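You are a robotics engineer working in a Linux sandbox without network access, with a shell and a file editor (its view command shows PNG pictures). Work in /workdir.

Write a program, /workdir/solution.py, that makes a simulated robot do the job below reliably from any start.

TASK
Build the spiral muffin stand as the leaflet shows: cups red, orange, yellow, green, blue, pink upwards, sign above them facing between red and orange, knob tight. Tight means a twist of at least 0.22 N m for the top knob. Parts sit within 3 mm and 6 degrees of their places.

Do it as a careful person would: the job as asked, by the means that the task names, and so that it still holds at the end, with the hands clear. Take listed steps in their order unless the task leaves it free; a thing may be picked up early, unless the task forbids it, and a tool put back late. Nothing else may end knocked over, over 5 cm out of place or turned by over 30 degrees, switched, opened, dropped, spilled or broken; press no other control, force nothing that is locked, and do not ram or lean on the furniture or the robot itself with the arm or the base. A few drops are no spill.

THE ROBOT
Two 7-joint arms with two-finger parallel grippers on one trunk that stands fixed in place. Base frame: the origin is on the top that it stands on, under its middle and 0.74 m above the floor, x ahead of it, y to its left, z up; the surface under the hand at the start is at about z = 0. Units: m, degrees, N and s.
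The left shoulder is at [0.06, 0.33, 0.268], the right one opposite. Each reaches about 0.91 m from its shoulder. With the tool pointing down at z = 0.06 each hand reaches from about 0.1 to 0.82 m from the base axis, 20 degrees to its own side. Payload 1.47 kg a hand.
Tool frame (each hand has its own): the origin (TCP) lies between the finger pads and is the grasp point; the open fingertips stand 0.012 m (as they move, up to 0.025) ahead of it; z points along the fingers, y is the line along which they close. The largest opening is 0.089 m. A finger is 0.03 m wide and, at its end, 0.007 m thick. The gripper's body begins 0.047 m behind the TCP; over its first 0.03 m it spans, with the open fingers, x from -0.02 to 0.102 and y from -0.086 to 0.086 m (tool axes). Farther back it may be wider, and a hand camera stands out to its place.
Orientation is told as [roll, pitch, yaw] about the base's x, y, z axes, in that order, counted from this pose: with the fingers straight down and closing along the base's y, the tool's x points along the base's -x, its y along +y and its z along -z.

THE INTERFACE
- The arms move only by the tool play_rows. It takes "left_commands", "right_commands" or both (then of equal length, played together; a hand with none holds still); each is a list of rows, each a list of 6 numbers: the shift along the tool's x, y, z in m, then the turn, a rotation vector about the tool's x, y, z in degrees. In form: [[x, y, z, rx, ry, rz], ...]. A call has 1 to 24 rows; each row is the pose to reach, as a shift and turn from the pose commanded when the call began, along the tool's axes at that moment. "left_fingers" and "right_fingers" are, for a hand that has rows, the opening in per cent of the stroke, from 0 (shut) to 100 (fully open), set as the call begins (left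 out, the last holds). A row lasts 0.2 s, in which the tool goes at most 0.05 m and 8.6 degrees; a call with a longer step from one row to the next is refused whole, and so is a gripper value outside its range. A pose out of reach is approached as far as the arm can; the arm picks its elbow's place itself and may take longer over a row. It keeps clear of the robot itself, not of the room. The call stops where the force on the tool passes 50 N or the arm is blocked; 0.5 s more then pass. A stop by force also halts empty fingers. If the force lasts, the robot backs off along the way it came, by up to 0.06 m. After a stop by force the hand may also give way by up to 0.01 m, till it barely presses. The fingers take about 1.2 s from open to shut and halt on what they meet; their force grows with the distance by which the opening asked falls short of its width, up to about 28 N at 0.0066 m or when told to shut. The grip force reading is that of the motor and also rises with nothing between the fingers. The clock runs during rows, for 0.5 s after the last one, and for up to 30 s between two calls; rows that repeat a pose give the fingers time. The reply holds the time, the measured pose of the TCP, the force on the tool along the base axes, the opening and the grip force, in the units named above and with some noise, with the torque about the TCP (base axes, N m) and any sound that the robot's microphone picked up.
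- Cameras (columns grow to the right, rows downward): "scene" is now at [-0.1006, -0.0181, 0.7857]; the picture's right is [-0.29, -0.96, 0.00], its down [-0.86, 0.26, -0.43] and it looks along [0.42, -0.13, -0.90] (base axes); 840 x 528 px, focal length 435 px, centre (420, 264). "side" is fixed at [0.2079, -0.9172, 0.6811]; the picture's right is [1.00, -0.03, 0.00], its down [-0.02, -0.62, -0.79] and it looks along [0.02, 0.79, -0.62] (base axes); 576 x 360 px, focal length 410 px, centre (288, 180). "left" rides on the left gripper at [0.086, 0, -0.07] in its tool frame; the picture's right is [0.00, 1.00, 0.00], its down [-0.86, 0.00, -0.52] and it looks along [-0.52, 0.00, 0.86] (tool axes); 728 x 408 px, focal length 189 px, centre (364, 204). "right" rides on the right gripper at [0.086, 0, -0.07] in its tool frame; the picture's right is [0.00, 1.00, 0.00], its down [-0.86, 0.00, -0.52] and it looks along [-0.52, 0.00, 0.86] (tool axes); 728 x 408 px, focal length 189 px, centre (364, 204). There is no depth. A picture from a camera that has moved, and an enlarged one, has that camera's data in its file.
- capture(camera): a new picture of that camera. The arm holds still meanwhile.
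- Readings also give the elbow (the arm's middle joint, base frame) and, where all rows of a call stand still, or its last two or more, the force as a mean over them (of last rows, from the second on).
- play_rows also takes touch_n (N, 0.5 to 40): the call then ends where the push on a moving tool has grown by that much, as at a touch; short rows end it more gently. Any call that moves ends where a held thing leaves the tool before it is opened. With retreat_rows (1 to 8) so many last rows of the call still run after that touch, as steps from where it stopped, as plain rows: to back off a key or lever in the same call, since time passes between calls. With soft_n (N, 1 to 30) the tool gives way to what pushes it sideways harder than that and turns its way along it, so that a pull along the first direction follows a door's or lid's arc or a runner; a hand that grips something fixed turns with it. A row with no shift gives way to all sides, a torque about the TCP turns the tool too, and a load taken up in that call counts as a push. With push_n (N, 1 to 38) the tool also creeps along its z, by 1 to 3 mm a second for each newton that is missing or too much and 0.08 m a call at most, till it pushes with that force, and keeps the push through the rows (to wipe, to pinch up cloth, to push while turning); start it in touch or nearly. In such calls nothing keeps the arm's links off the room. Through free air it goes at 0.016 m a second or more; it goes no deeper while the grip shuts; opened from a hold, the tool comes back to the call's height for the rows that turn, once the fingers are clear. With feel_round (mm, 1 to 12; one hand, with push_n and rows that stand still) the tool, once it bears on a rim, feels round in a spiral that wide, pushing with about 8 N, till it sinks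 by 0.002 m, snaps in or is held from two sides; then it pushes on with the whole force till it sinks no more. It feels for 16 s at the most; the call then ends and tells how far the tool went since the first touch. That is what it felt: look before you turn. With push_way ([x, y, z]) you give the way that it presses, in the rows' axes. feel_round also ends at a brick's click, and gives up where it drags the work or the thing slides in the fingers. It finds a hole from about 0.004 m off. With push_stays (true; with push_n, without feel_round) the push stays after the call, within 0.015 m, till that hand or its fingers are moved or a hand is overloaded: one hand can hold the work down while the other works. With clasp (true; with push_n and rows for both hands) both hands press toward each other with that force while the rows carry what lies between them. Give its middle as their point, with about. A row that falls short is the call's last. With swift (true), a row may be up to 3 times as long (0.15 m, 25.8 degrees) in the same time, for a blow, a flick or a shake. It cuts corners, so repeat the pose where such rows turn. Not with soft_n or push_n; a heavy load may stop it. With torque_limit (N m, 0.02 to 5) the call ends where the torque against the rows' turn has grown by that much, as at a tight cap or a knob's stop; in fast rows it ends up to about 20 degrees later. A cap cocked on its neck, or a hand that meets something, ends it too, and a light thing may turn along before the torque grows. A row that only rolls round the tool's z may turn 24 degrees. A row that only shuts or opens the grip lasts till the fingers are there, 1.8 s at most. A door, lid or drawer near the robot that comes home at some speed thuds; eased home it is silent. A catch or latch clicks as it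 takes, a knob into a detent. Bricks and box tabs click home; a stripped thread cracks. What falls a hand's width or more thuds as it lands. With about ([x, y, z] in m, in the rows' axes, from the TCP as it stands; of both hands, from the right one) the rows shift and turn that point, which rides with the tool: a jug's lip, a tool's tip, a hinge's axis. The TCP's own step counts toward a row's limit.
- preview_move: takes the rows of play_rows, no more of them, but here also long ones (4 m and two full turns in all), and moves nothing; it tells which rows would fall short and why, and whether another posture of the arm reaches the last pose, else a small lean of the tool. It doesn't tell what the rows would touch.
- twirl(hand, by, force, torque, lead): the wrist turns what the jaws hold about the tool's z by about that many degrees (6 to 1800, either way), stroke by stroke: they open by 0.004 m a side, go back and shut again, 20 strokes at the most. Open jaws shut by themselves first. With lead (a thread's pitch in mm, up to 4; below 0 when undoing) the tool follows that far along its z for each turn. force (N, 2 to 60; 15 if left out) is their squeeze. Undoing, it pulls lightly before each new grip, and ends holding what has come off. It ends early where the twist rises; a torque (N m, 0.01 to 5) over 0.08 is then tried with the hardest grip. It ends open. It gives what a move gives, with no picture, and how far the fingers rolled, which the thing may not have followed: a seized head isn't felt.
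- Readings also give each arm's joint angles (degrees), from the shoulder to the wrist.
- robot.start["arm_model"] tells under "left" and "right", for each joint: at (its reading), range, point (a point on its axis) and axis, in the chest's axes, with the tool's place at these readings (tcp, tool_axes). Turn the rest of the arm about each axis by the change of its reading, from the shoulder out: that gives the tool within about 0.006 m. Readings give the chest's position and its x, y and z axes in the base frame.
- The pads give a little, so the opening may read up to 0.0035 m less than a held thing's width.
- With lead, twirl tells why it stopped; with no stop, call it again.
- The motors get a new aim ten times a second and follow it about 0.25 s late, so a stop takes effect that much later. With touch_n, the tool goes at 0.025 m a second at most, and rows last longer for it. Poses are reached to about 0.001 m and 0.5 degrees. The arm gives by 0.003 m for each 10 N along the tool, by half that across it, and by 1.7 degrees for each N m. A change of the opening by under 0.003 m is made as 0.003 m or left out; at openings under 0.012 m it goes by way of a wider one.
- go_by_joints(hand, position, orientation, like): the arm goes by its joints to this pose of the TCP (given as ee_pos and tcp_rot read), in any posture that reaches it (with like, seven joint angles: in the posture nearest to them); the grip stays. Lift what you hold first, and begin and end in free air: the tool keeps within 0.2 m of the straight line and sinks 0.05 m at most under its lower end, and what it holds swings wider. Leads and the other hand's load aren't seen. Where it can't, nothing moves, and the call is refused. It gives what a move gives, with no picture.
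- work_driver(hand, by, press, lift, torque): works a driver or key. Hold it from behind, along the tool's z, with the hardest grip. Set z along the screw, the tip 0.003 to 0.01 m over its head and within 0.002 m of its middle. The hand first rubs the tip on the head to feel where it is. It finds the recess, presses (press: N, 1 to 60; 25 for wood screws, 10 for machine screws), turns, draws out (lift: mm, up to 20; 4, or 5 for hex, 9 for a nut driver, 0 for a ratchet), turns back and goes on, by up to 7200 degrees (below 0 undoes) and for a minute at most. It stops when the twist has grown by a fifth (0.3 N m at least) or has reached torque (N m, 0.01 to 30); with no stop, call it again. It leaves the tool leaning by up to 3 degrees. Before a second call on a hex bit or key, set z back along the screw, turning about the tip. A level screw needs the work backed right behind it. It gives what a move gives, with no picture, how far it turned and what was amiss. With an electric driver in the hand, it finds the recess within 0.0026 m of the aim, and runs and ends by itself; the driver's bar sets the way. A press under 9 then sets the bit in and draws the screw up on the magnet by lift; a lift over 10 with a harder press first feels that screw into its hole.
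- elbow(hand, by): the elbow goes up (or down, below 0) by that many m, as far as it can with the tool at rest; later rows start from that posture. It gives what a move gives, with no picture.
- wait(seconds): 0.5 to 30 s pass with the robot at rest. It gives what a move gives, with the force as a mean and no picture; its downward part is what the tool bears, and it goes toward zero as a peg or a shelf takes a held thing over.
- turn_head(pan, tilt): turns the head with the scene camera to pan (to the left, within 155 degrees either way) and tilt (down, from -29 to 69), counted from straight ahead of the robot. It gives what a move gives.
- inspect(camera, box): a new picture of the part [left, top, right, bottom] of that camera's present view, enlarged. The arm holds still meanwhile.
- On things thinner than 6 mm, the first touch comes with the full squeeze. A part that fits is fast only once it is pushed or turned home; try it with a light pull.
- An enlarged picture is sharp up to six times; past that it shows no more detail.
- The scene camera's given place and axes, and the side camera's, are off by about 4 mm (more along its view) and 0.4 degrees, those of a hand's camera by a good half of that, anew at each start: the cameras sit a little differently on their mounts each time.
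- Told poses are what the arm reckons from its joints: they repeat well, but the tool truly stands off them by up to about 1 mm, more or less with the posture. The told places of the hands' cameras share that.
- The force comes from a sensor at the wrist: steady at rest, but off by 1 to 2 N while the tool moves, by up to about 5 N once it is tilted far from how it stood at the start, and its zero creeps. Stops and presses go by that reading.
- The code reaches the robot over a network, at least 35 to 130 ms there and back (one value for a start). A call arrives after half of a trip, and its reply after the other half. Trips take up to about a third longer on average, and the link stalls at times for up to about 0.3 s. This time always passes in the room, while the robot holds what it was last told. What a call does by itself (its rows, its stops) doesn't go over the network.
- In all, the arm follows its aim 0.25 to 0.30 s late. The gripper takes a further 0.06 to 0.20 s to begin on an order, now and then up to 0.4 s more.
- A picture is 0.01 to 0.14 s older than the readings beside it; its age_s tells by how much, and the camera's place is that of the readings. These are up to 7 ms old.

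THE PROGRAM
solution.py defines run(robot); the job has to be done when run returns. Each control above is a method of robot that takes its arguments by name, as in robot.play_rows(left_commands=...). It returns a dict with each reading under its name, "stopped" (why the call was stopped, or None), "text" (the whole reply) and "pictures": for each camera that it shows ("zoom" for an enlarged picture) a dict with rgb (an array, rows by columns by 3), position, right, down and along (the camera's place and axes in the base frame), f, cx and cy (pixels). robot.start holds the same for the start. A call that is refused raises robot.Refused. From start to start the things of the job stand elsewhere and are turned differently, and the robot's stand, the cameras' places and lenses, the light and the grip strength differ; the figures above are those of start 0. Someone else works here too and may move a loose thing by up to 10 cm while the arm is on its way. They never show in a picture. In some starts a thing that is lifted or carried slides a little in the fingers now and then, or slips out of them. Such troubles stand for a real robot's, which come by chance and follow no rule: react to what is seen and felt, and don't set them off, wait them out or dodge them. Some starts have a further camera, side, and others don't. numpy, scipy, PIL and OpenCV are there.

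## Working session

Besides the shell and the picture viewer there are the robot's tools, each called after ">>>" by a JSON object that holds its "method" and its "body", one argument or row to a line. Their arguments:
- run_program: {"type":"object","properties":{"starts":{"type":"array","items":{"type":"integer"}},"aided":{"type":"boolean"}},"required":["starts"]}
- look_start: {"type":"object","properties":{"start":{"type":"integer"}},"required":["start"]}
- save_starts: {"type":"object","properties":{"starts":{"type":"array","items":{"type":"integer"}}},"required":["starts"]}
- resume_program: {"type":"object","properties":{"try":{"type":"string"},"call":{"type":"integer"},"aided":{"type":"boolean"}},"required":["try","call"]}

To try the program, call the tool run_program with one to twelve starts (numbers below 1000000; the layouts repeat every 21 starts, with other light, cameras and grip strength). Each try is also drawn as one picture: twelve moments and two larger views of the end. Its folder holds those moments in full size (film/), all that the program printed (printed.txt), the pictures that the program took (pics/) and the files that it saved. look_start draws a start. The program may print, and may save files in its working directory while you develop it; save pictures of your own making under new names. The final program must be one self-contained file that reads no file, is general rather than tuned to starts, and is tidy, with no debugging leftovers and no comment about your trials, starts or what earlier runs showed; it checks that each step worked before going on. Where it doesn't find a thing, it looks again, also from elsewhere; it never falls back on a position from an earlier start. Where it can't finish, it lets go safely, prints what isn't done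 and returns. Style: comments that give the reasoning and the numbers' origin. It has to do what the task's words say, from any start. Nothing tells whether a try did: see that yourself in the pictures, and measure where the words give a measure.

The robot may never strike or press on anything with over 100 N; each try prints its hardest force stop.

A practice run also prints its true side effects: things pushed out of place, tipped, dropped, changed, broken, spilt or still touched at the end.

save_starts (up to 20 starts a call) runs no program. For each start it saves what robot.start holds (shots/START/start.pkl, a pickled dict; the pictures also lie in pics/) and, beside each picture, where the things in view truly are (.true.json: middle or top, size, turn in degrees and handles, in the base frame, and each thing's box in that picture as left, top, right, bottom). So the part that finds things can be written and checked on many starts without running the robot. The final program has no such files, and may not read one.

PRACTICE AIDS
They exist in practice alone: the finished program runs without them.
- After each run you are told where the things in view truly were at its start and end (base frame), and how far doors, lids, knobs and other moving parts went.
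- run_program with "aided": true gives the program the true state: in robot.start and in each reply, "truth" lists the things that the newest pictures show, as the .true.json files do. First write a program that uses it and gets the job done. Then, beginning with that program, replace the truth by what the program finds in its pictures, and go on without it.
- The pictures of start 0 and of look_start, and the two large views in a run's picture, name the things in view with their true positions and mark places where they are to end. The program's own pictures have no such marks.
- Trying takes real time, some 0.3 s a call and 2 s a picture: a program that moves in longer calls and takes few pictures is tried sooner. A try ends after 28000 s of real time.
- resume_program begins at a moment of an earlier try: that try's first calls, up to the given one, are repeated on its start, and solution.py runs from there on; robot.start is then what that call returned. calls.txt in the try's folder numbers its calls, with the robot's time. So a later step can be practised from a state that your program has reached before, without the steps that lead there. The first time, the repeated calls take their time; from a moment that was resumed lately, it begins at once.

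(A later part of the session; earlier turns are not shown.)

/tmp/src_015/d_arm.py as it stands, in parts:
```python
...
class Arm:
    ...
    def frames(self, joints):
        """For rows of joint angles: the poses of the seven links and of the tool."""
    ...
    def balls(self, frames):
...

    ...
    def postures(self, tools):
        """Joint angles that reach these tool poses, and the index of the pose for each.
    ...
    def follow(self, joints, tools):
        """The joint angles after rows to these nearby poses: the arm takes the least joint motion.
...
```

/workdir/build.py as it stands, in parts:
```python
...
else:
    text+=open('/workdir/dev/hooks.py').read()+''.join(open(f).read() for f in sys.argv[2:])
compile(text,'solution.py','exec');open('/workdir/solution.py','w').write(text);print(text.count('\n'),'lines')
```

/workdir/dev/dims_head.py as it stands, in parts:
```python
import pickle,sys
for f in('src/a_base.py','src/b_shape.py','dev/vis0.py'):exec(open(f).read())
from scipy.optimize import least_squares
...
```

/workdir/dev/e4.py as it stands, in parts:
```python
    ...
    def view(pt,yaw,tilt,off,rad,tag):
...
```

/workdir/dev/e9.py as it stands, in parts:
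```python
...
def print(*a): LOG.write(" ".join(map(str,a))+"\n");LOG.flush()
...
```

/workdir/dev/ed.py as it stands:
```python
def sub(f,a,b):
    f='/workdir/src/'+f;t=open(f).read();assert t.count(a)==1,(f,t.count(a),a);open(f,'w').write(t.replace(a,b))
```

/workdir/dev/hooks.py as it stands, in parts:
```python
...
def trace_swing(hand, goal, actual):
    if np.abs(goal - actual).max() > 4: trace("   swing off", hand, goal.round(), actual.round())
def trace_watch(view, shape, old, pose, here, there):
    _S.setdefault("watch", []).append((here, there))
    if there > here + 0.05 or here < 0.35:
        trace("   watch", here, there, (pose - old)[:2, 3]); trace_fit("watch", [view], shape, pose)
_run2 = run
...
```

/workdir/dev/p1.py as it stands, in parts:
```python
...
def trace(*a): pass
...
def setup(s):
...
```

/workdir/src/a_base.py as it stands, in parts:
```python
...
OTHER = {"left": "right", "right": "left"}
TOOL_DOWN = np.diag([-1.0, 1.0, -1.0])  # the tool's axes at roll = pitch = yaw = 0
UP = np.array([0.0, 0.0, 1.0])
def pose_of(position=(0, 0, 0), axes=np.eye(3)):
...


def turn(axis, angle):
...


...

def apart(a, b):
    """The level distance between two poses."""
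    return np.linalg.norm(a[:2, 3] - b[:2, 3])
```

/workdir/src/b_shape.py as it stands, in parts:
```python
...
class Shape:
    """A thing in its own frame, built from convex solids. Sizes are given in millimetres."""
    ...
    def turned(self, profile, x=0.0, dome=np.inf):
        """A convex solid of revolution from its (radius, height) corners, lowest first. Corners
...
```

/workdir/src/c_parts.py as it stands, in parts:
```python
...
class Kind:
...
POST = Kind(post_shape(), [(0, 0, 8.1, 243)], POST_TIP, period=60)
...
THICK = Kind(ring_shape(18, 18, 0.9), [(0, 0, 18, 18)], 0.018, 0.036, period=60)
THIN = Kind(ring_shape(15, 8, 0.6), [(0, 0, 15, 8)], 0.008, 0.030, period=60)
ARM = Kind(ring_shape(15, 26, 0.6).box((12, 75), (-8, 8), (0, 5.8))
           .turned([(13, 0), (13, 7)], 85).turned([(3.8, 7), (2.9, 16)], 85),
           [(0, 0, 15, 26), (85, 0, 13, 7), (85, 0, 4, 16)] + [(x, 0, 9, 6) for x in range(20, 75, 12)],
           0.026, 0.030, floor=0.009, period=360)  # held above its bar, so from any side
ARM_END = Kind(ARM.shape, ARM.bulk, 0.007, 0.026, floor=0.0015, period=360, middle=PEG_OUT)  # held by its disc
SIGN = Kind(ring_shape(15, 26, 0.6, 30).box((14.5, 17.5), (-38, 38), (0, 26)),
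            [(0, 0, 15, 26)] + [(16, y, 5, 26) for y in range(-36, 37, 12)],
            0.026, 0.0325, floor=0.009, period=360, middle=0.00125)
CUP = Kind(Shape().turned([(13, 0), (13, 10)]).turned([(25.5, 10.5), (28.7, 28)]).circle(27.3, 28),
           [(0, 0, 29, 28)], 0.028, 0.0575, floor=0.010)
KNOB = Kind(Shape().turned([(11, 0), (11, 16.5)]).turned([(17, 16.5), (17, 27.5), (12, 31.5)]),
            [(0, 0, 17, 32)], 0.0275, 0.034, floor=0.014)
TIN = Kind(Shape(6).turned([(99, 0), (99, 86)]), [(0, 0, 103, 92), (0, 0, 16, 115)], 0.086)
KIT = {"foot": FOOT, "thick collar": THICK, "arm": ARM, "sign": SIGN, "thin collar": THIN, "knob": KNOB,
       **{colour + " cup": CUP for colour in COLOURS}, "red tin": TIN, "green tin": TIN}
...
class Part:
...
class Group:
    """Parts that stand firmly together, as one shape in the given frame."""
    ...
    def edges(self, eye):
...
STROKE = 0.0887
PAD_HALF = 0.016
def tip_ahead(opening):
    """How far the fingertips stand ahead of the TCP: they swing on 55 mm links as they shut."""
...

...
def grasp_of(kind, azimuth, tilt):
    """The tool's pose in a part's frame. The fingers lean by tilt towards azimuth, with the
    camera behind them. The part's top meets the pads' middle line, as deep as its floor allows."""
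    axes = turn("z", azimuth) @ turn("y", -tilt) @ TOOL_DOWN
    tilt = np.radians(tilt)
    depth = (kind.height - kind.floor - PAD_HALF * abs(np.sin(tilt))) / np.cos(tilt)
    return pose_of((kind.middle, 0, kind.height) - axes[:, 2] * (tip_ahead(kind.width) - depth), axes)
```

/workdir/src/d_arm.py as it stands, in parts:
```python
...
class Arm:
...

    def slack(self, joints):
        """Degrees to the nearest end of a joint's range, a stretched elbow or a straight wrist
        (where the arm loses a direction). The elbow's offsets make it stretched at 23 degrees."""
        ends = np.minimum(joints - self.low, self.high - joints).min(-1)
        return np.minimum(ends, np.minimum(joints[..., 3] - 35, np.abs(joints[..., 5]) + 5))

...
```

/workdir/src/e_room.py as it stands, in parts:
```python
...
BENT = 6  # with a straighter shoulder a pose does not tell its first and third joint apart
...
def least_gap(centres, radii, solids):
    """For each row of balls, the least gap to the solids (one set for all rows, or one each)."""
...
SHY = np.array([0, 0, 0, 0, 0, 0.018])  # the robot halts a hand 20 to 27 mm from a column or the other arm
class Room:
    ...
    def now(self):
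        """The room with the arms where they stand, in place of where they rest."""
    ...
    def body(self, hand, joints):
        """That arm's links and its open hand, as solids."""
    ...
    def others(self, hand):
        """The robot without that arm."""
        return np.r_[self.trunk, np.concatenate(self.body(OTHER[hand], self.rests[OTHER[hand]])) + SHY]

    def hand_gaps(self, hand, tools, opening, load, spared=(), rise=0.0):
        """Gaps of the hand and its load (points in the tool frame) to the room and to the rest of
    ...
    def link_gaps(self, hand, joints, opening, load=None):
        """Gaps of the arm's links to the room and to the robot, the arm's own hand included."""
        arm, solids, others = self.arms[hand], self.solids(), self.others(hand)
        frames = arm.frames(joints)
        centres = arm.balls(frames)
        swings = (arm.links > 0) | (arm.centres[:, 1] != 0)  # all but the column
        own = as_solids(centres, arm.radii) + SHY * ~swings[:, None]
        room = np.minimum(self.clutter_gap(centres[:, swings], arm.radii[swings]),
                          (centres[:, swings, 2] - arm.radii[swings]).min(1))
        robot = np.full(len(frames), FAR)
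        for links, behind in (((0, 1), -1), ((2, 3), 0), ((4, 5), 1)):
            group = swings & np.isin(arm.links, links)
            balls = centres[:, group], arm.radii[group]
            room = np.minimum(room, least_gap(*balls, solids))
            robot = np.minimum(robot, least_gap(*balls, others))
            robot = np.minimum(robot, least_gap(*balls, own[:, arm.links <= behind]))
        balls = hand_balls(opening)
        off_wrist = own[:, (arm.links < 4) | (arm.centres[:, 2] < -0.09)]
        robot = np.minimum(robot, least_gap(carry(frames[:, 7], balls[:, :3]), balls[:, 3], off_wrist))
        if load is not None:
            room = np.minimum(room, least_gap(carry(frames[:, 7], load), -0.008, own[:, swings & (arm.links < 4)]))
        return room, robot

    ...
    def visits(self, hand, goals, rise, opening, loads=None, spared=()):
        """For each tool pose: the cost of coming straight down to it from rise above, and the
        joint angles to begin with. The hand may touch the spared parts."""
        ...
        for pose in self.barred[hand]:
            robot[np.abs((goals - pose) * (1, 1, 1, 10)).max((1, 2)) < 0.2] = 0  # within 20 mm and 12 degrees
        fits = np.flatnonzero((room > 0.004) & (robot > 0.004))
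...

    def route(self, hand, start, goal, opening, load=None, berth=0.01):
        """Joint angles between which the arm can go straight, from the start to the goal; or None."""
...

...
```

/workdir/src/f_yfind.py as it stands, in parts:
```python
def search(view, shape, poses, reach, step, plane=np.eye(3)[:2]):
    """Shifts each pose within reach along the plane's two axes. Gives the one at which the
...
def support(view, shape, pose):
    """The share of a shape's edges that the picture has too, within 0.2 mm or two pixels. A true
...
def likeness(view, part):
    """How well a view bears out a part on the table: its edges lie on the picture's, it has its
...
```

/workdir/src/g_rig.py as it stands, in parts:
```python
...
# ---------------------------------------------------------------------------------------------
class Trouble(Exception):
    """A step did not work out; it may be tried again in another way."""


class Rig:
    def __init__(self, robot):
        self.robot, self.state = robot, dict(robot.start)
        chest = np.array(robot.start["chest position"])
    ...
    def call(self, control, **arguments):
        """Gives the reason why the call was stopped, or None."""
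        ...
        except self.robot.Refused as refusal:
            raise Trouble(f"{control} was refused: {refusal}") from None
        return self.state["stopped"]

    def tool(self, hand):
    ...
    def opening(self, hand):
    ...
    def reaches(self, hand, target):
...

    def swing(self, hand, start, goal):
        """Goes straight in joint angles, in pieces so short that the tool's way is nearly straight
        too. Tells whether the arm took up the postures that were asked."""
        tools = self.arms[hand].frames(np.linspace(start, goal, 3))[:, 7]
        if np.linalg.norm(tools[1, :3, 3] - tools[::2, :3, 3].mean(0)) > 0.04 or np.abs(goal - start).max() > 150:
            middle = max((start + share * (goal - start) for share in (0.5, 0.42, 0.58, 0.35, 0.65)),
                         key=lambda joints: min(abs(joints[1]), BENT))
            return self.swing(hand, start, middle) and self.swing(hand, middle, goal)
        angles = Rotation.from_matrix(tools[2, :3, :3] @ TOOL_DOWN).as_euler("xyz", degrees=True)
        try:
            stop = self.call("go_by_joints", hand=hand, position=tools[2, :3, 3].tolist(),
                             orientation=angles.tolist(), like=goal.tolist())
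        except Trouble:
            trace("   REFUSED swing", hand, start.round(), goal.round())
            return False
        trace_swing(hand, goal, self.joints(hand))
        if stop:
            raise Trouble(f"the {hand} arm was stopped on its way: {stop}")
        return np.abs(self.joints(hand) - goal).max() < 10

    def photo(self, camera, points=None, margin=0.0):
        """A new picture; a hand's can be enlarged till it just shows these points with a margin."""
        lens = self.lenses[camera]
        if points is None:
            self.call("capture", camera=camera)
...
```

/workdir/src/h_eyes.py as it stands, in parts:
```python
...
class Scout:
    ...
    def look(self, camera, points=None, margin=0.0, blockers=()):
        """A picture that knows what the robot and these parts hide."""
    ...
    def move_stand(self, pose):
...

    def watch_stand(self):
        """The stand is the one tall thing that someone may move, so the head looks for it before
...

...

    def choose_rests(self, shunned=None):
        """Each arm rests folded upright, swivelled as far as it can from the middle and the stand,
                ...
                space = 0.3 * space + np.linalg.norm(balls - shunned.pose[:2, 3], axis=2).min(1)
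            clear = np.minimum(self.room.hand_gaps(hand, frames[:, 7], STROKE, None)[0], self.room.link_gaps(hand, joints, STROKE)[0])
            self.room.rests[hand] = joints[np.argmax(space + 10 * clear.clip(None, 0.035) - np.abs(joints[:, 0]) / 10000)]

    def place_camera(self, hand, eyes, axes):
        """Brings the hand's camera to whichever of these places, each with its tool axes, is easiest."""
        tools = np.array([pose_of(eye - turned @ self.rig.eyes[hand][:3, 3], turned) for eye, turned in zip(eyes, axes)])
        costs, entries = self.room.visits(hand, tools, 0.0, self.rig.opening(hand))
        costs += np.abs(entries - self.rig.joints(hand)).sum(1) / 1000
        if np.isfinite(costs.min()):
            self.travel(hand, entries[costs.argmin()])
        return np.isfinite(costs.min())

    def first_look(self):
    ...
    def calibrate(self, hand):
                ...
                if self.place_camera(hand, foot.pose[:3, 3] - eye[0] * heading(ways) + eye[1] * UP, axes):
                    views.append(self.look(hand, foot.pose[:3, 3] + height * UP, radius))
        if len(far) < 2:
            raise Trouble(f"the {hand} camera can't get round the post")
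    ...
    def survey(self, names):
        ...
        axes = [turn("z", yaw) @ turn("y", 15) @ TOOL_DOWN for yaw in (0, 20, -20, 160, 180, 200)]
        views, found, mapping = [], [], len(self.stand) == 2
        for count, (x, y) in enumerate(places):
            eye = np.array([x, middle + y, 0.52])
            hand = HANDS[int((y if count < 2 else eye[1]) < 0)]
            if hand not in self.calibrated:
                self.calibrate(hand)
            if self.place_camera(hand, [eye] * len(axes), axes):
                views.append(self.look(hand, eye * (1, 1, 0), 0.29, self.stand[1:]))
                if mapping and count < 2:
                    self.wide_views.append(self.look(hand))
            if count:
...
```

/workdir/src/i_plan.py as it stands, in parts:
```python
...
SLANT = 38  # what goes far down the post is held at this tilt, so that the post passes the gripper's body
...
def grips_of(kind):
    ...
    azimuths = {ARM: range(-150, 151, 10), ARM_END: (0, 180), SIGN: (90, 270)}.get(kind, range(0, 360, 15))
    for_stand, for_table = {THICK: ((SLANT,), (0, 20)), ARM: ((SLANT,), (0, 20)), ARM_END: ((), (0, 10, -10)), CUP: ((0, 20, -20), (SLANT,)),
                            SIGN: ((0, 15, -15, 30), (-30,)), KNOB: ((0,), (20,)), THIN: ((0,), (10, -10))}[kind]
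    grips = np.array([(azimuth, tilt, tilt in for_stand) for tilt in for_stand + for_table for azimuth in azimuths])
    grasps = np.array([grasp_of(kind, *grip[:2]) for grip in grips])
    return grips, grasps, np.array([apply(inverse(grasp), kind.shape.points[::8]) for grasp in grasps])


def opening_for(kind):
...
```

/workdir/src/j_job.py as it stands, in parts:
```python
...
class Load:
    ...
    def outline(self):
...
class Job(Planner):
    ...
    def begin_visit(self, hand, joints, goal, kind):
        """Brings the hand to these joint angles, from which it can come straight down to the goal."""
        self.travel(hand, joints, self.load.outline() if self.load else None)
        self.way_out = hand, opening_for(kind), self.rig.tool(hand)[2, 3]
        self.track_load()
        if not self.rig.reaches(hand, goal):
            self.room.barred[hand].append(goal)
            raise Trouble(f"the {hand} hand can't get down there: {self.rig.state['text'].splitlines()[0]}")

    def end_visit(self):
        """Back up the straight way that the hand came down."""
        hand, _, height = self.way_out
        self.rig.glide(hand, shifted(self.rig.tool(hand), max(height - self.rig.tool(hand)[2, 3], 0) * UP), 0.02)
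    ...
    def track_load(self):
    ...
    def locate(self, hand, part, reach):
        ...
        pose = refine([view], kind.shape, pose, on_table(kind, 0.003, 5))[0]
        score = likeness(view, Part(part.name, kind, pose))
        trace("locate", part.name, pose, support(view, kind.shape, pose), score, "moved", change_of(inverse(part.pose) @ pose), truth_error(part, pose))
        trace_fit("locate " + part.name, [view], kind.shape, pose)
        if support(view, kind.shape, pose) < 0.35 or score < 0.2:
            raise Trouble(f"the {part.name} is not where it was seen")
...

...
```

```bash
cd /workdir; cat > /tmp/e1.py <<'EOF'
exec(open('/workdir/dev/ed.py').read())
# 0 knob model
sub('c_parts.py','''KNOB = Kind(Shape().turned([(11, 0), (11, 16.5)]).turned([(17, 16.5), (17, 27.5), (12, 31.5)]),
            [(0, 0, 17, 32)], 0.0275, 0.034, floor=0.014)''','''KNOB = Kind(Shape().turned([(11, 0), (11, 16.5)])
            .turned([(17, 16.5), (17, 27), (15.5, 29.7), (12, 31.8), (7, 32.8)], dome=26),
            [(0, 0, 17, 33)], 0.0275, 0.034, floor=0.014)''')
# 5 corner grip
sub('c_parts.py','''    camera behind them. The part's top meets the pads' middle line, as deep as its floor allows."""
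    axes = turn("z", azimuth) @ turn("y", -tilt) @ TOOL_DOWN
    tilt = np.radians(tilt)
    depth = (kind.height - kind.floor - PAD_HALF * abs(np.sin(tilt))) / np.cos(tilt)
    return pose_of((kind.middle, 0, kind.height) - axes[:, 2] * (tip_ahead(kind.width) - depth), axes)''',
'''    camera behind them. The part's top meets the pads' middle line, as deep as its floor allows;
    where that is less than 4 mm, it lies nearer to the pads' lower corner."""
    axes = turn("z", azimuth) @ turn("y", -tilt) @ TOOL_DOWN
    sine, cosine = np.sin(np.radians(tilt)), np.cos(np.radians(tilt))
    depth = (kind.height - kind.floor - PAD_HALF * abs(sine)) / cosine
    aside = (0.004 - depth) * cosine / sine if depth < 0.004 else 0.0
    held = (aside, 0, tip_ahead(kind.width) - max(depth, 0.004))
    return pose_of((kind.middle, 0, kind.height) - axes @ held, axes)''')
sub('i_plan.py','''    for_stand, for_table = {THICK: ((SLANT,), (0, 20)), ARM: ((SLANT,), (0, 20)), ARM_END: ((), (0, 10, -10)), CUP: ((0, 20, -20), (SLANT,)),
                            SIGN: ((0, 15, -15, 30), (-30,)), KNOB: ((0,), (20,)), THIN: ((0,), (10, -10))}[kind]
''','''    for_stand, for_table = {
        THICK: ((SLANT,), (0, 20, -20)), ARM: ((SLANT,), (0, 20)), ARM_END: ((), (0, 10, -10)),
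        CUP: ((0, 20, -20, 30, SLANT), (-SLANT,)), SIGN: ((0, 15, -15, 30), (-30,)),
        THIN: ((0,), (15, -15, 30, -30)), KNOB: ((0,), (20, -20, SLANT))}[kind]
''')
# 3 swings
sub('g_rig.py','''    """A step did not work out; it may be tried again in another way."""
''','''    """A step did not work out; it may be tried again in another way."""


class NoWay(Trouble):
    """The robot would not make a move, or no free way was found for it. Nothing was touched."""
''')
sub('g_rig.py','''raise Trouble(f"{control} was refused''','''raise NoWay(f"{control} was refused''')
t=open('/workdir/src/g_rig.py').read()
a=t.index('    def swing(');b=t.index('    def photo(')
t=t[:a]+'''    def swing(self, hand, start, goal):
        """Goes straight in joint angles, in pieces so short that the tool's way is nearly straight
        too; a piece that the robot refuses is halved. Tells whether the arm took up the postures
        that were asked."""
        tools, span = self.arms[hand].frames(np.linspace(start, goal, 3))[:, 7], np.abs(goal - start).max()
        if np.linalg.norm(tools[1, :3, 3] - tools[::2, :3, 3].mean(0)) < 0.04 and span < 75:
            angles = Rotation.from_matrix(tools[2, :3, :3] @ TOOL_DOWN).as_euler("xyz", degrees=True)
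            try:
                stop = self.call("go_by_joints", hand=hand, position=tools[2, :3, 3].tolist(),
                                 orientation=angles.tolist(), like=goal.tolist())
            except NoWay:
                trace("   REFUSED swing", hand, start.round(), goal.round())
                if span < 15:
                    return False
            else:
                trace_swing(hand, goal, self.joints(hand))
                if stop:
                    raise Trouble(f"the {hand} arm was stopped on its way: {stop}")
                return self.arms[hand].apart(self.joints(hand), goal) < STRAY
        middle = max((start + share * (goal - start) for share in (0.5, 0.42, 0.58, 0.35, 0.65)),
                     key=lambda joints: min(abs(joints[1]), BENT))
        return self.swing(hand, start, middle) and self.swing(hand, middle, goal)

'''+t[b:]
t=t.replace('''class Trouble(Exception):''','''STRAY = 0.025  # the links may lie this far from where they were planned: swings leave them 30 mm


class Trouble(Exception):''')
open('/workdir/src/g_rig.py','w').write(t)
sub('d_arm.py','''    def slack(self, joints):''','''    def apart(self, one, other):
        """How far the links lie apart in two postures."""
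        return np.linalg.norm(np.subtract(*self.balls(self.frames(np.array([one, other])))), axis=1).max()

    def slack(self, joints):''')
sub('e_room.py','''        """The robot without that arm."""
        return np.r_[self.trunk, np.concatenate(self.body(OTHER[hand], self.rests[OTHER[hand]])) + SHY]
''','''        """The robot without that arm. Aloft, where the arms only swing, the robot keeps 12 mm further off."""
        solids = np.r_[self.trunk, np.concatenate(self.body(OTHER[hand], self.rests[OTHER[hand]])) + SHY]
        solids[solids[:, 2] > 0.38, 5] += 0.012
        return solids
''')
sub('e_room.py','''    def route(self, hand,''','''    def descends(self, hand, goal, opening):
        """Whether the links stay clear of the room as the arm goes straight to the goal from where it stands."""
        joints, arm = self.rig.joints(hand)[None], self.arms[hand]
        for place in np.linspace(self.rig.tool(hand)[:3, 3], goal[:3, 3], 6)[1:]:
            joints = arm.follow(joints, pose_of(place, goal[:3, :3])[None])
            if arm.slack(joints)[0] < 0 or self.link_gaps(hand, joints, opening)[0][0] < 0.005:
                return False
        return True

    def route(self, hand,''')
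t=open('/workdir/src/h_eyes.py').read()
a=t.index('    def watch_stand(');b=t.index('    def choose_rests(')
t=t[:a]+'''    def find_stand(self, view):
        """Looks for the stand within 0.15 m of its place. The head's camera is good to about 12 mm.
        The stand scores 0.4 to 0.6, and other things under 0.3 if half of it is in view."""
        foot, unhindered = self.stand[0], copy.copy(view)
        shape, unhindered.balls, unhindered.blockers = Group(self.stand, foot.pose), view.balls[:0], []
        here = search(view, shape, [foot.pose], 0.012, 0.002)[0]
        pose = search(unhindered, shape, [foot.pose], 0.15, 0.003)[1]
        there, pose = search(view, shape, [pose], 0.004, 0.002)
        shown = len(view.edges(shape, pose)[0]) / max(len(unhindered.edges(shape, pose)[0]), 1)
        trace_watch(view, shape, foot.pose, pose, here, there, shown)
        if there > max(0.35, here + 0.15) and shown > 0.5 and apart(pose, foot.pose) > 0.012:
            self.move_stand(pose)
            self.calibrated.clear()
            raise Trouble("the stand has been moved")

    def watch_stand(self):
        """The stand is the one tall thing that someone may move, so the head looks for it before
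        and after each swing of an arm."""
        joints = np.r_[self.rig.joints("left"), self.rig.joints("right")]
        if self.watched is None or np.abs(joints - self.watched).max() > 1:
            self.watched = joints
            self.find_stand(self.look("scene"))

    def travel(self, hand, joints, load=None):
        self.watch_stand()
        self.rest(OTHER[hand])
        self.follow_route(hand, joints, load)
        self.watch_stand()

    def follow_route(self, hand, joints, load=None):
        """Where the robot refuses a swing, or takes up another posture than was asked, the way is
        planned anew from there with a wider berth. At the goal any posture will do."""
        rig, berth, goal = self.rig, 0.01, self.rig.arms[hand].frames(joints)[0, 7]
        for _ in range(6):
            route = self.room.now().route(hand, rig.joints(hand), joints, rig.opening(hand), load, berth)
            trace("route", hand, None if route is None else route.round().astype(int).tolist())
            if route is not None:
                if all(rig.swing(hand, *ends) for ends in zip(route, route[1:])) or alike(rig.tool(hand), goal, 0.005):
                    return
                berth += 0.005
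        raise NoWay(f"the {hand} arm found no free way")

    def rest(self, hand):
        if not alike(self.rig.tool(hand), self.rig.arms[hand].frames(self.room.rests[hand])[0, 7], 0.02):
            self.follow_route(hand, self.room.rests[hand])

'''+t[b:]
open('/workdir/src/h_eyes.py','w').write(t)
sub('a_base.py','''def apart(a, b):''','''def alike(a, b, within):
    """Whether poses differ by less than this in place, and in their axes at 0.1 m from it."""
    return np.abs((a - b) * (0.1, 0.1, 0.1, 1)).max((-2, -1)) < within


def apart(a, b):''')
sub('e_room.py','''robot[np.abs((goals - pose) * (1, 1, 1, 10)).max((1, 2)) < 0.2] = 0  # within 20 mm and 12 degrees''','''robot[alike(goals, pose, 0.02)] = 0''')
sub('h_eyes.py','''        if np.isfinite(costs.min()):
            self.travel(hand, entries[costs.argmin()])
        return np.isfinite(costs.min())
''','''        for best in np.argsort(costs)[:min(3, np.isfinite(costs).sum())]:
            with contextlib.suppress(NoWay):
                self.travel(hand, entries[best])
                return True
        return False
''')
sub('h_eyes.py','''                    views.append(self.look(hand, foot.pose[:3, 3] + height * UP, radius))
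''','''                    if not far + near:  # an arm may have hidden it from the head
                        self.find_stand(self.look(hand))
                    views.append(self.look(hand, foot.pose[:3, 3] + height * UP, radius))
''')
sub('j_job.py','''        self.travel(hand, joints, self.load.outline() if self.load else None)
        self.way_out = hand, opening_for(kind), self.rig.tool(hand)[2, 3]
        self.track_load()
        if not self.rig.reaches(hand, goal):
            self.room.barred[hand].append(goal)
            raise Trouble(f"the {hand} hand can't get down there: {self.rig.state['text'].splitlines()[0]}")
''','''        try:
            self.travel(hand, joints, self.load.outline() if self.load else None)
            if not (self.room.descends(hand, goal, opening_for(kind)) and self.rig.reaches(hand, goal)):
                raise NoWay(f"the {hand} hand can't get down to its place")
        except NoWay:
            self.room.barred[hand].append(goal)
            raise
        self.way_out = hand, opening_for(kind), self.rig.tool(hand)[2, 3]
        self.track_load()
''')
# 1 locate
sub('j_job.py','''        score = likeness(view, Part(part.name, kind, pose))
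        trace("locate", part.name, pose, support(view, kind.shape, pose), score, "moved"''','''        trace("locate", part.name, pose, support(view, kind.shape, pose), "moved"''')
sub('j_job.py','''< 0.35 or score < 0.2:''','''< 0.45:''')
EOF
python /tmp/e1.py
python - <<'EOF'
f='/workdir/dev/hooks.py';t=open(f).read()
t=t.replace("def trace_watch(view, shape, old, pose, here, there):","def trace_watch(view, shape, old, pose, here, there, shown):").replace('''if there > here + 0.05 or here < 0.35:
        trace("   watch", here, there, (pose - old)[:2, 3])''','''if there > here + 0.05 or here < 0.3 or view.camera != "scene":
        trace("   watch", view.camera, here, there, shown, (pose - old)[:2, 3])''')
open(f,'w').write(t)
EOF
cat dev/load.py | head -30
(python dev/p1.py "[1,105,109,110,115]" > /tmp/pa.txt 2>&1 &) ; python dev/p1.py "[120,126,127,129,132]" > /tmp/pb.txt 2>&1; cat /tmp/pa.txt /tmp/pb.txt
```

```text
import glob as _g
for _f in sorted(_g.glob('/workdir/src/*.py')): exec(compile(open(_f).read(),_f,'exec'))
exec(open('/workdir/dev/data.py').read())
def draw(view,shape,pose,im=None,col=(0,255,0),k=1):
    im=cv2.resize(view.rgb[...,::-1],None,fx=k,fy=k,interpolation=cv2.INTER_CUBIC) if im is None else im
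    for u in (view.edges(shape,pose)[1]+.5)*k-.5: cv2.circle(im,(int(round(u[0]*4)),int(round(u[1]*4))),3,col,-1,cv2.LINE_AA,2)
    return im
def tile(ims,c,w=None,out='/tmp/a.png'):
    w=w or ims[0].shape[1];h=int(w*ims[0].shape[0]/ims[0].shape[1]);ims=[cv2.resize(i,(w,h),interpolation=cv2.INTER_AREA) for i in ims]
    while len(ims)%c: ims.append(ims[0]*0)
    cv2.imwrite(out,np.vstack([np.hstack(ims[i:i+c]) for i in range(0,len(ims),c)]))
class FakeRobot:
    def __init__(s,start): s.start=start
def replay(D):
    """views of a recorded survey, with the robot as blocker"""
    rig=Rig(FakeRobot(D['start']));room=Room(rig);V=[]
    for s in D['shots']:
        rig.state.update(s['state']);v=View(s['pic'],s['cam'],wood=rig.lenses[s['cam']].wood);v.tag=s['tag']
        v.balls=np.concatenate([room.trunk]+[b for h in HANDS for b in room.body(h,rig.joints(h))[:1 if h==s['cam'] else 2]])
        v.balls=v.balls[np.linalg.norm(v.balls[:,:3]-v.pose[:3,3],axis=1)>v.balls[:,5]+0.03]
        if s['cam'] in HANDS: v.blockers=[(hand_shape(rig.opening(s['cam'])),rig.tool(s['cam']))]
        V.append(v)
    return rig,room,V
def load_fit(path):
    D=pickle.load(open(path,'rb'));V=[];K={**KIT,'post':POST}
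    sh=lambda n:K[n].shape if isinstance(n,str) else hand_shape(float(n[1][0]))
    for d in D['views']:
        t=d['told'];v=View(dict(rgb=cv2.imdecode(d['rgb'],1),f=d['f'],cx=d['centre'][0]+.5,cy=d['centre'][1]+.5,position=t[:3,3],right=t[:3,0],down=t[:3,1],along=t[:3,2]),d['camera'],wood=d['wood'])
        v.pose=d['pose'];v.balls=d['balls'];v.blockers=[(sh(n),p) for n,p in d['blockers']];V.append(v)
    G=Group([],np.eye(4));G.members=[(sh(n),p) for n,p in D['members']]
1 thiL3 armL3 armL1 armL2 armL2 armR2 armL2 redL2 [bluR5] oraL2 yelR1 greL1 bluL2 pinL4 sigL3 thiL2 [knoR3] knoL2 119s
105 thiR2 armR1 armR1 armL2 armL2 armL2 armR2 redR1 oraL2 yelR1 greR2 bluR2 pinR1 sigR1 [thiL4?ROUTE] thiR1 [knoL2] knoR1 125s
109 thiR2 armR2 armR1 armL2 armL2 armR2 armR2 redR1 oraR2 yelR2 greR2 bluR2 pinR2 sigR2 thiR1 [knoR3] knoL2 93s
110 thiL2 armR2 armL1 armL1 armL2 armL2 armL2 redL3 oraL2 yelL2 greL2 bluL1 pinL2 sigL1?ROUTE [thiL3?ROUTE] thiL1?ROUTE knoR2 129s
120 thiL2 armR2 armR1 armR2 armR2 armL2 armR2 redR2 oraL4 yelR1 greL1 bluR2 pinL1 sigR1 [thiL3] thiR1 [knoL3] knoR1 120s
126 thiL2 armR2 armR2 armR2 armR2 armR2 armL2 redL2 oraR1 yelR1 greR2 bluL2 pinL1 sigL1 [thiL5] thiL1 knoL2 86s
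127 thiR1 armL2 armL1 armR1 armR1 armL2 [armbR4] armL1 redR3 oraL1 yelL3 greL2 bluL2 pinL1 sigL2 thiL2 [knoL3] knoL1 90s
129 thiR2 armR1 armR1 armR2 armR2 armR2 armR2 redR3 oraR3 yelR1 greR1 bluR3 pinR1 sigR1 [thiR3] thiL1 knoR2 86s
132 thiL2 armL2 armR1 armR2 armR2 armR2 armR3 redL2 oraR1 yelR1 greR2 bluL2 pinR1 sigR1 [thiR3] thiR1 knoL1 103s
```

```bash
cd /workdir; cat /tmp/pa.txt | tail -1; (python dev/p1.py "[105]" v > /tmp/pa.txt 2>&1 &) ; python dev/p1.py "[110]" v > /tmp/pb.txt 2>&1; sleep 5; cat /tmp/pa.txt /tmp/pb.txt
```

```text
110 thiL2 armR2 armL1 armL1 armL2 armL2 armL2 redL3 oraL2 yelL2 greL2 bluL1 pinL2 sigL1?ROUTE [thiL3?ROUTE] thiL1?ROUTE knoR2 129s
route left [-144.   96. -103.  166.   52.  114.  -63.] [ 66.  42. -20.  88. -20.  57. -72.] True
105 thiR2 armR1 armR1 armL2 armL2 armL2 armR2 redR1 oraL2 yelR1 greR2 bluR2 pinR1 sigR1 [thiL4?ROUTE] thiR1 [knoL2] knoR1 168s
115 thiR1 armR1 armR1 armL2 armL2 armL2 armR2 redL1 oraR3 yelL1 greL1 bluL2 pinL2 sigL1 [thiL3] thiL1 knoL2 162s
route left [ 19. -37.   5. 129.   2. 103.  -5.] [-135.  -20.    0.   55.    0.  145.    0.] False
route left [-135.  -20.    0.   55.    0.  145.    0.] [ 14. -81. -78. 158. -51. 104.  56.] False
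route left [ 20.  32.  21. 102.  14.  67.  47.] [-135.  -20.    0.   55.    0.  145.    0.] False
route left [-135.  -20.    0.   55.    0.  145.    0.] [  12.   22.   37.  120.  -19.   44. -134.] False
route left [  14.  -52.    7.  140.    5.   92. -145.] [-135.  -20.    0.   55.    0.  145.    0.] False
110 thiL2 armR2 armL1 armL1 armL2 armL2 armL2 redL3 oraL2 yelL2 greL2 bluL1 pinL2 sigL1?ROUTE [thiL3?ROUTE] thiL1?ROUTE knoR2 178s
```

```bash
cd /workdir; cat > /tmp/r1.py <<'EOF'
import sys;sys.argv=['x'];__name__='m'
exec(open('/workdir/dev/p1.py').read())
s=110
J=setup(s);h,a,b,load,w,rests,parts=pickle.load(open(f'/tmp/route{s}.pkl','rb'));K={**KIT,'post':POST}
J.room.parts=[Part(n,K[n],p) for n,p in parts];J.room.rests=rests;print(rests,J.stand[0].pose[:2,3])
arm=J.rig.arms[h]
Q=np.array([(sw,-20,0,55,0,145,0) for sw in np.arange(-150,151,15.)])
T=arm.frames(Q)[:,7]
for q,t,x,y in zip(Q,T,np.array(J.room.hand_gaps(h,T,w,None)).T,np.array(J.room.link_gaps(h,Q,w)).T): print(q[0],t[:3,3].round(2),t[2,2].round(2),x.round(3),y.round(3))
for k in range(4):
    t0=time.time();r=J.room.route(h,a,b,w);print(None if r is None else r.round(),time.time()-t0)
EOF
python /tmp/r1.py
```

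```text
{'left': array([-135.,  -20.,    0.,   55.,    0.,  145.,    0.]), 'right': array([-75., -20.,   0.,  55.,   0., 145.,   0.])} [0.259 0.234]
-150.0 [-0.08  0.41  0.64] -1.0 [0.04 0.04] [0.04 0.04]
-135.0 [-0.05  0.44  0.64] -1.0 [0.04 0.04] [0.04 0.04]
-120.0 [-0.02  0.47  0.64] -1.0 [0.04 0.04] [0.04 0.04]
-105.0 [0.02 0.48 0.64] -1.0 [0.04 0.04] [0.038 0.04 ]
-90.0 [0.06 0.49 0.64] -1.0 [0.04 0.04] [0.023 0.04 ]
-75.0 [0.1  0.48 0.64] -1.0 [0.04 0.04] [0.017 0.04 ]
-60.0 [0.14 0.47 0.64] -1.0 [0.04 0.04] [0.016 0.04 ]
-45.0 [0.17 0.44 0.64] -1.0 [0.04 0.04] [0.021 0.04 ]
-30.0 [0.2  0.41 0.64] -1.0 [0.04 0.04] [0.034 0.04 ]
-15.0 [0.21 0.37 0.64] -1.0 [0.04 0.04] [0.04 0.04]
0.0 [0.22 0.33 0.64] -1.0 [0.04 0.04] [0.04 0.04]
15.0 [0.21 0.29 0.64] -1.0 [0.04 0.04] [0.04 0.04]
30.0 [0.2  0.25 0.64] -1.0 [0.04 0.04] [0.04 0.04]
45.0 [0.17 0.22 0.64] -1.0 [0.04 0.04] [0.04 0.04]
60.0 [0.14 0.19 0.64] -1.0 [0.04 0.04] [0.04 0.04]
75.0 [0.1  0.18 0.64] -1.0 [0.04 0.04] [0.04 0.04]
90.0 [0.06 0.17 0.64] -1.0 [0.04 0.04] [0.04 0.04]
105.0 [0.02 0.18 0.64] -1.0 [0.04 0.04] [0.04 0.04]
120.0 [-0.02  0.19  0.64] -1.0 [0.04 0.04] [0.04 0.04]
135.0 [-0.05  0.22  0.64] -1.0 [0.04 0.04] [0.04 0.04]
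150.0 [-0.08  0.25  0.64] -1.0 [0.04 0.04] [0.04 0.04]
None 5.4821555614471436
None 5.3207550048828125
None 5.403709888458252
None 5.380681753158569
```

```bash
cd /workdir; cat > /tmp/e2.py <<'EOF'
exec(open('/workdir/dev/ed.py').read())
sub('e_room.py','''        for links, behind in (((0, 1), -1), ((2, 3), 0), ((4, 5), 1)):
            group = swings & np.isin(arm.links, links)
            balls = centres[:, group], arm.radii[group]
            room = np.minimum(room, least_gap(*balls, solids))
''','''        for links, behind in (((0,), -1), ((1,), -1), ((2, 3), 0), ((4, 5), 1)):
            group = swings & np.isin(arm.links, links)
            balls = centres[:, group], arm.radii[group]
            gap = least_gap(*balls, solids)
            if links == (0,):  # the shoulder keeps to one circle, so 12 mm are as good as 30 elsewhere
                gap = np.maximum(gap, 10 * gap - 0.09)
            room = np.minimum(room, gap)
''')
sub('h_eyes.py','''            clear = np.minimum(self.room.hand_gaps(hand, frames[:, 7], STROKE, None)[0], self.room.link_gaps(hand, joints, STROKE)[0])
            self.room.rests[hand] = joints[np.argmax(space + 10 * clear.clip(None, 0.035) - np.abs(joints[:, 0]) / 10000)]
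''','''            clear = np.minimum(self.room.hand_gaps(hand, frames[:, 7], STROKE, None)[0],
                               self.room.link_gaps(hand, joints, STROKE)[0])
            sector = np.cumsum(clear < 0.03)  # it can't swivel past something that is in its way
            space += sector == sector[np.abs(joints[:, 0] - self.rig.joints(hand)[0]).argmin()]
            space += 100 * clear.clip(None, 0.03) - np.abs(joints[:, 0]) / 10000
            self.room.rests[hand] = joints[space.argmax()]
''')
# 6 survey
sub('h_eyes.py','''        views, found, mapping = [], [], len(self.stand) == 2
        for count, (x, y) in enumerate(places):
            eye = np.array([x, middle + y, 0.52])
''','''        views, found, mapping = [], [], len(self.stand) == 2
        for count in range(len(places)):
            # A missing part is likeliest to be near where it was last seen.
            lost = [part.pose[:2, 3] - (0, middle) for part in self.room.parts if part.name in names and part not in self.stand
                    and all(other.name != part.name or apart(other.pose, part.pose) > 0.02 for other in found)]
            if lost and count >= 2:
                places.sort(key=lambda place: np.linalg.norm(np.subtract(lost, place), axis=1).min())
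            x, y = places.pop(0)
            eye = np.array([x, middle + y, 0.52])
''')
EOF
python /tmp/e2.py; python /tmp/r1.py | tail -12; grep -h "stock" runs/0[12][0-9]*/log.txt | cut -c1-110 | tail -50
```

```text
45.0 [0.17 0.22 0.64] -1.0 [0.04 0.04] [0.04 0.04]
60.0 [0.14 0.19 0.64] -1.0 [0.04 0.04] [0.04 0.04]
75.0 [0.1  0.18 0.64] -1.0 [0.04 0.04] [0.04 0.04]
90.0 [0.06 0.17 0.64] -1.0 [0.04 0.04] [0.04 0.04]
105.0 [0.02 0.18 0.64] -1.0 [0.04 0.04] [0.04 0.04]
120.0 [-0.02  0.19  0.64] -1.0 [0.04 0.04] [0.04 0.04]
135.0 [-0.05  0.22  0.64] -1.0 [0.04 0.04] [0.04 0.04]
150.0 [-0.08  0.25  0.64] -1.0 [0.04 0.04] [0.04 0.04]
None 5.072842836380005
None 4.897134304046631
None 5.269036293029785
None 5.308293104171753
  43.0 #31 stock 2 views; missing [] errors [1.1 3.8 1.7 2.2 0 1.5 2 3.5 3.7]
  52.6 #42 stock 2 views; missing [] errors [1 0.2 0.1 0.6 1.2 0.4 0.8 1.2 2.2]
 186.9 #125 stock 2 views; missing [] errors [1.4 2.5 0.7 1.6 0.3 2.5 1.1 1.2 2.9]
 501.6 #303 stock 2 views; missing [] errors [0.7 1.1 2.5]
 537.7 #309 stock 2 views; missing [] errors [0.8 1 2.4]
  55.4 #45 stock 2 views; missing [] errors [1 1.7 2 1.4 0.4 3 4.3 3.2 3.9]
 103.9 #64 stock 2 views; missing [] errors [0.7 1 0.6 1.5 1.7 2.3 3.1 2.1 3.7]
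 133.8 #83 stock 2 views; missing [] errors [1 0.9 0.6 1.8 1.7 2.4 3 2 3.9]
  59.4 #60 stock 2 views; missing [] errors [1.4 0.6 1 0.7 0.7 0.6 1.8 1.9 1.6]
  56.8 #58 stock 2 views; missing [] errors [0.8 1.5 1.1 1 1 0.3 0.3 0.9 3.2]
 483.6 #336 stock 2 views; missing [] errors [1 1.4 3.1]
 499.7 #344 stock 2 views; missing [] errors [1.2 1.5 3]
 516.5 #352 stock 2 views; missing [] errors [0.8 1.5 3]
 533.3 #360 stock 2 views; missing [] errors [0.8 1.5 3.1]
  53.2 #59 stock 2 views; missing [] errors [0.7 0.6 1.2 0.4 1.3 1.4 0.6 0.2 2.2]
 203.6 #124 stock 7 views; missing [] errors [1.5 0.9 0.7 1.3 1.2 0.9 1.9 0.5 2.9]
 632.2 #407 stock 2 views; missing [] errors [0.7 0.6 2.9]
 674.5 #431 stock 2 views; missing [] errors [0.8 0.1 3]
 714.4 #455 stock 2 views; missing [] errors [1 0.6 2.9]
 752.4 #479 stock 2 views; missing [] errors [0.8 0.4 2.9]
  59.4 #60 stock 2 views; missing [] errors [1.1 0.7 0.5 0.7 1.4 1.4 2.5 2.1 3.9]
 201.0 #140 stock 2 views; missing [] errors [1.4 1.1 1 1.6 2.3 1.6 2.8 4]
  67.8 #63 stock 2 views; missing [] errors [0.6 2 2.2 1 1.3 1.3 1.3 1.6 3.2]
 147.9 #106 stock 2 views; missing [] errors [1.5 1.6 1.3 1.4 1.5 1.4 1.6 2 2.8]
 825.2 #608 stock 2 views; missing [] errors [1 2.7]
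 846.9 #622 stock 2 views; missing [] errors [0.8 2.7]
 869.9 #636 stock 2 views; missing [] errors [1.7 2.7]
 893.1 #650 stock 2 views; missing [] errors [0.9 2.9]
  67.2 #63 stock 2 views; missing [] errors [2.9 2.1 1.5 2.2 2.7 2.2 1.3 3.6 2.5]
 139.9 #101 stock 2 views; missing [] errors [1.2 1 0.3 2.1 2.5 2.1 2.6 2.3 2.5]
 413.1 #276 stock 2 views; missing [] errors [700.00 2600.00 2500.00 mm 2.00 2.50 2.00]
 642.8 #438 stock 7 views; missing [] errors [2.4 3 3.5 2.7]
  70.8 #67 stock 2 views; missing [] errors [0.7 0.5 0.5 0.1 1.5 1.5 1.5 1.7 1.7]
 140.2 #101 stock 2 views; missing [] errors [0.6 0.6 0.4 0.1 1.4 1.8 1.4 1.7 1.8]
 207.0 #133 stock 2 views; missing [] errors [0.7 0.4 0.6 0.3 1.4 1.7 1.1 1.7 1.9]
 275.9 #165 stock 2 views; missing [] errors [0.5 0.7 0.3 0 1.7 1.3 1.3 1.8 2]
  56.2 #58 stock 2 views; missing [] errors [0.4 1.4 0.9 1 0.7 0.3 0.1 0.3 3.1]
 925.6 #660 stock 2 views; missing [] errors [1.4 3.4]
 120.5 #107 stock 2 views; missing [] errors [1.7 1.4 2.6 2 2.2 2.1 1.4 1.9 2.9]
 285.4 #178 stock 7 views; missing [] errors [1.1 0.7 2.2 0.6 1.6 2 2.7 1.1 1.3]
 410.6 #226 stock 7 views; missing [] errors [0.9 0.9 2.1 0.5 1.7 2 2.6 1.2 2.9]
  60.2 #63 stock 2 views; missing [] errors [1.1 1.1 0.1 0.2 1.3 1.4 1.2 2.6 0.7]
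 192.6 #119 stock 7 views; missing [] errors [1.1 1.5 0.6 1.8 1.1 0.4 1.7 1.8 2]
 330.7 #176 stock 7 views; missing [] errors [1.3 1.3 0.7 1.3 1 0.2 1.2 0.4 2]
 467.9 #235 stock 7 views; missing [] errors [1.4 1 0.5 1.3 1.4 1.2 0.4 0.5 2]
 602.3 #290 stock 7 views; missing [] errors [1.1 0.5 1.4 1.5 1.1 1.6 0.8 0.4 3.3]
```

```bash
cd /workdir; cat >> /tmp/r1.py <<'EOF'
print(a.round(),b.round())
Q=np.linspace(a,b,20);T=arm.frames(Q)[:,7]
for q,t,x,y in zip(Q,T,np.array(J.room.hand_gaps(h,T,w,None)).T,np.array(J.room.link_gaps(h,Q,w)).T): print(q.round(),t[:3,3].round(2),t[2,2].round(2),x.round(3),y.round(3))
EOF
sed -i 's/range(4)/range(0)/' /tmp/r1.py; python /tmp/r1.py | tail -43
```

```text
{'left': array([-135.,  -20.,    0.,   55.,    0.,  145.,    0.]), 'right': array([-75., -20.,   0.,  55.,   0., 145.,   0.])} [0.259 0.234]
-150.0 [-0.08  0.41  0.64] -1.0 [0.04 0.04] [0.04 0.04]
-135.0 [-0.05  0.44  0.64] -1.0 [0.04 0.04] [0.04 0.04]
-120.0 [-0.02  0.47  0.64] -1.0 [0.04 0.04] [0.04 0.04]
-105.0 [0.02 0.48 0.64] -1.0 [0.04 0.04] [0.04 0.04]
-90.0 [0.06 0.49 0.64] -1.0 [0.04 0.04] [0.026 0.04 ]
-75.0 [0.1  0.48 0.64] -1.0 [0.04 0.04] [0.02 0.04]
-60.0 [0.14 0.47 0.64] -1.0 [0.04 0.04] [0.019 0.04 ]
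-45.0 [0.17 0.44 0.64] -1.0 [0.04 0.04] [0.024 0.04 ]
-30.0 [0.2  0.41 0.64] -1.0 [0.04 0.04] [0.037 0.04 ]
-15.0 [0.21 0.37 0.64] -1.0 [0.04 0.04] [0.04 0.04]
0.0 [0.22 0.33 0.64] -1.0 [0.04 0.04] [0.04 0.04]
15.0 [0.21 0.29 0.64] -1.0 [0.04 0.04] [0.04 0.04]
30.0 [0.2  0.25 0.64] -1.0 [0.04 0.04] [0.04 0.04]
45.0 [0.17 0.22 0.64] -1.0 [0.04 0.04] [0.04 0.04]
60.0 [0.14 0.19 0.64] -1.0 [0.04 0.04] [0.04 0.04]
75.0 [0.1  0.18 0.64] -1.0 [0.04 0.04] [0.04 0.04]
90.0 [0.06 0.17 0.64] -1.0 [0.04 0.04] [0.04 0.04]
105.0 [0.02 0.18 0.64] -1.0 [0.04 0.04] [0.04 0.04]
120.0 [-0.02  0.19  0.64] -1.0 [0.04 0.04] [0.04 0.04]
135.0 [-0.05  0.22  0.64] -1.0 [0.04 0.04] [0.04 0.04]
150.0 [-0.08  0.25  0.64] -1.0 [0.04 0.04] [0.04 0.04]
[  14.  -52.    7.  140.    5.   92. -145.] [-135.  -20.    0.   55.    0.  145.    0.]
[  14.  -52.    7.  140.    5.   92. -145.] [0.26 0.23 0.33] -1.0 [0.04 0.04] [0.04 0.04]
[   6.  -50.    7.  136.    5.   94. -137.] [0.27 0.26 0.35] -1.0 [0.04 0.04] [0.04 0.04]
[  -2.  -49.    6.  131.    5.   97. -130.] [0.28 0.29 0.37] -1.0 [0.04 0.04] [0.04 0.04]
[ -10.  -47.    6.  127.    5.  100. -122.] [0.28 0.32 0.4 ] -1.0 [0.04 0.04] [0.04 0.04]
[ -18.  -45.    5.  122.    4.  103. -114.] [0.28 0.35 0.42] -1.0 [0.04 0.04] [0.04 0.04]
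[ -25.  -43.    5.  118.    4.  106. -107.] [0.28 0.39 0.44] -1.0 [0.04 0.04] [0.04 0.04]
[-33. -42.   5. 113.   4. 108. -99.] [0.27 0.42 0.46] -1.0 [0.04 0.04] [0.033 0.04 ]
[-41. -40.   4. 109.   3. 111. -91.] [0.25 0.44 0.48] -1.0 [0.04 0.04] [0.026 0.04 ]
[-49. -38.   4. 104.   3. 114. -84.] [0.23 0.47 0.49] -1.0 [0.04 0.04] [0.022 0.04 ]
[-57. -37.   4. 100.   3. 117. -76.] [0.2  0.49 0.51] -1.0 [0.04 0.04] [0.02 0.04]
[-65. -35.   3.  95.   3. 120. -69.] [0.18 0.51 0.53] -1.0 [0.04 0.04] [0.019 0.04 ]
[-72. -33.   3.  91.   2. 123. -61.] [0.15 0.52 0.54] -1.0 [0.04 0.04] [0.019 0.04 ]
[-80. -32.   3.  86.   2. 125. -53.] [0.12 0.52 0.56] -1.0 [0.04 0.04] [0.021 0.04 ]
[-88. -30.   2.  82.   2. 128. -46.] [0.09 0.52 0.57] -1.0 [0.04 0.04] [0.025 0.04 ]
[-96. -28.   2.  77.   1. 131. -38.] [0.06 0.52 0.59] -1.0 [0.04 0.04] [0.031 0.04 ]
[-104.  -27.    1.   73.    1.  134.  -30.] [0.03 0.51 0.6 ] -1.0 [0.04 0.04] [0.039 0.04 ]
[-112.  -25.    1.   68.    1.  137.  -23.] [0.   0.5  0.61] -1.0 [0.04 0.04] [0.04 0.04]
[-119.  -23.    1.   64.    1.  139.  -15.] [-0.02  0.48  0.62] -1.0 [0.04 0.04] [0.04 0.04]
[-127.  -22.    0.   59.    0.  142.   -8.] [-0.04  0.46  0.63] -1.0 [0.04 0.04] [0.04 0.04]
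[-135.  -20.    0.   55.    0.  145.    0.] [-0.05  0.44  0.64] -1.0 [0.04 0.04] [0.04 0.04]
```

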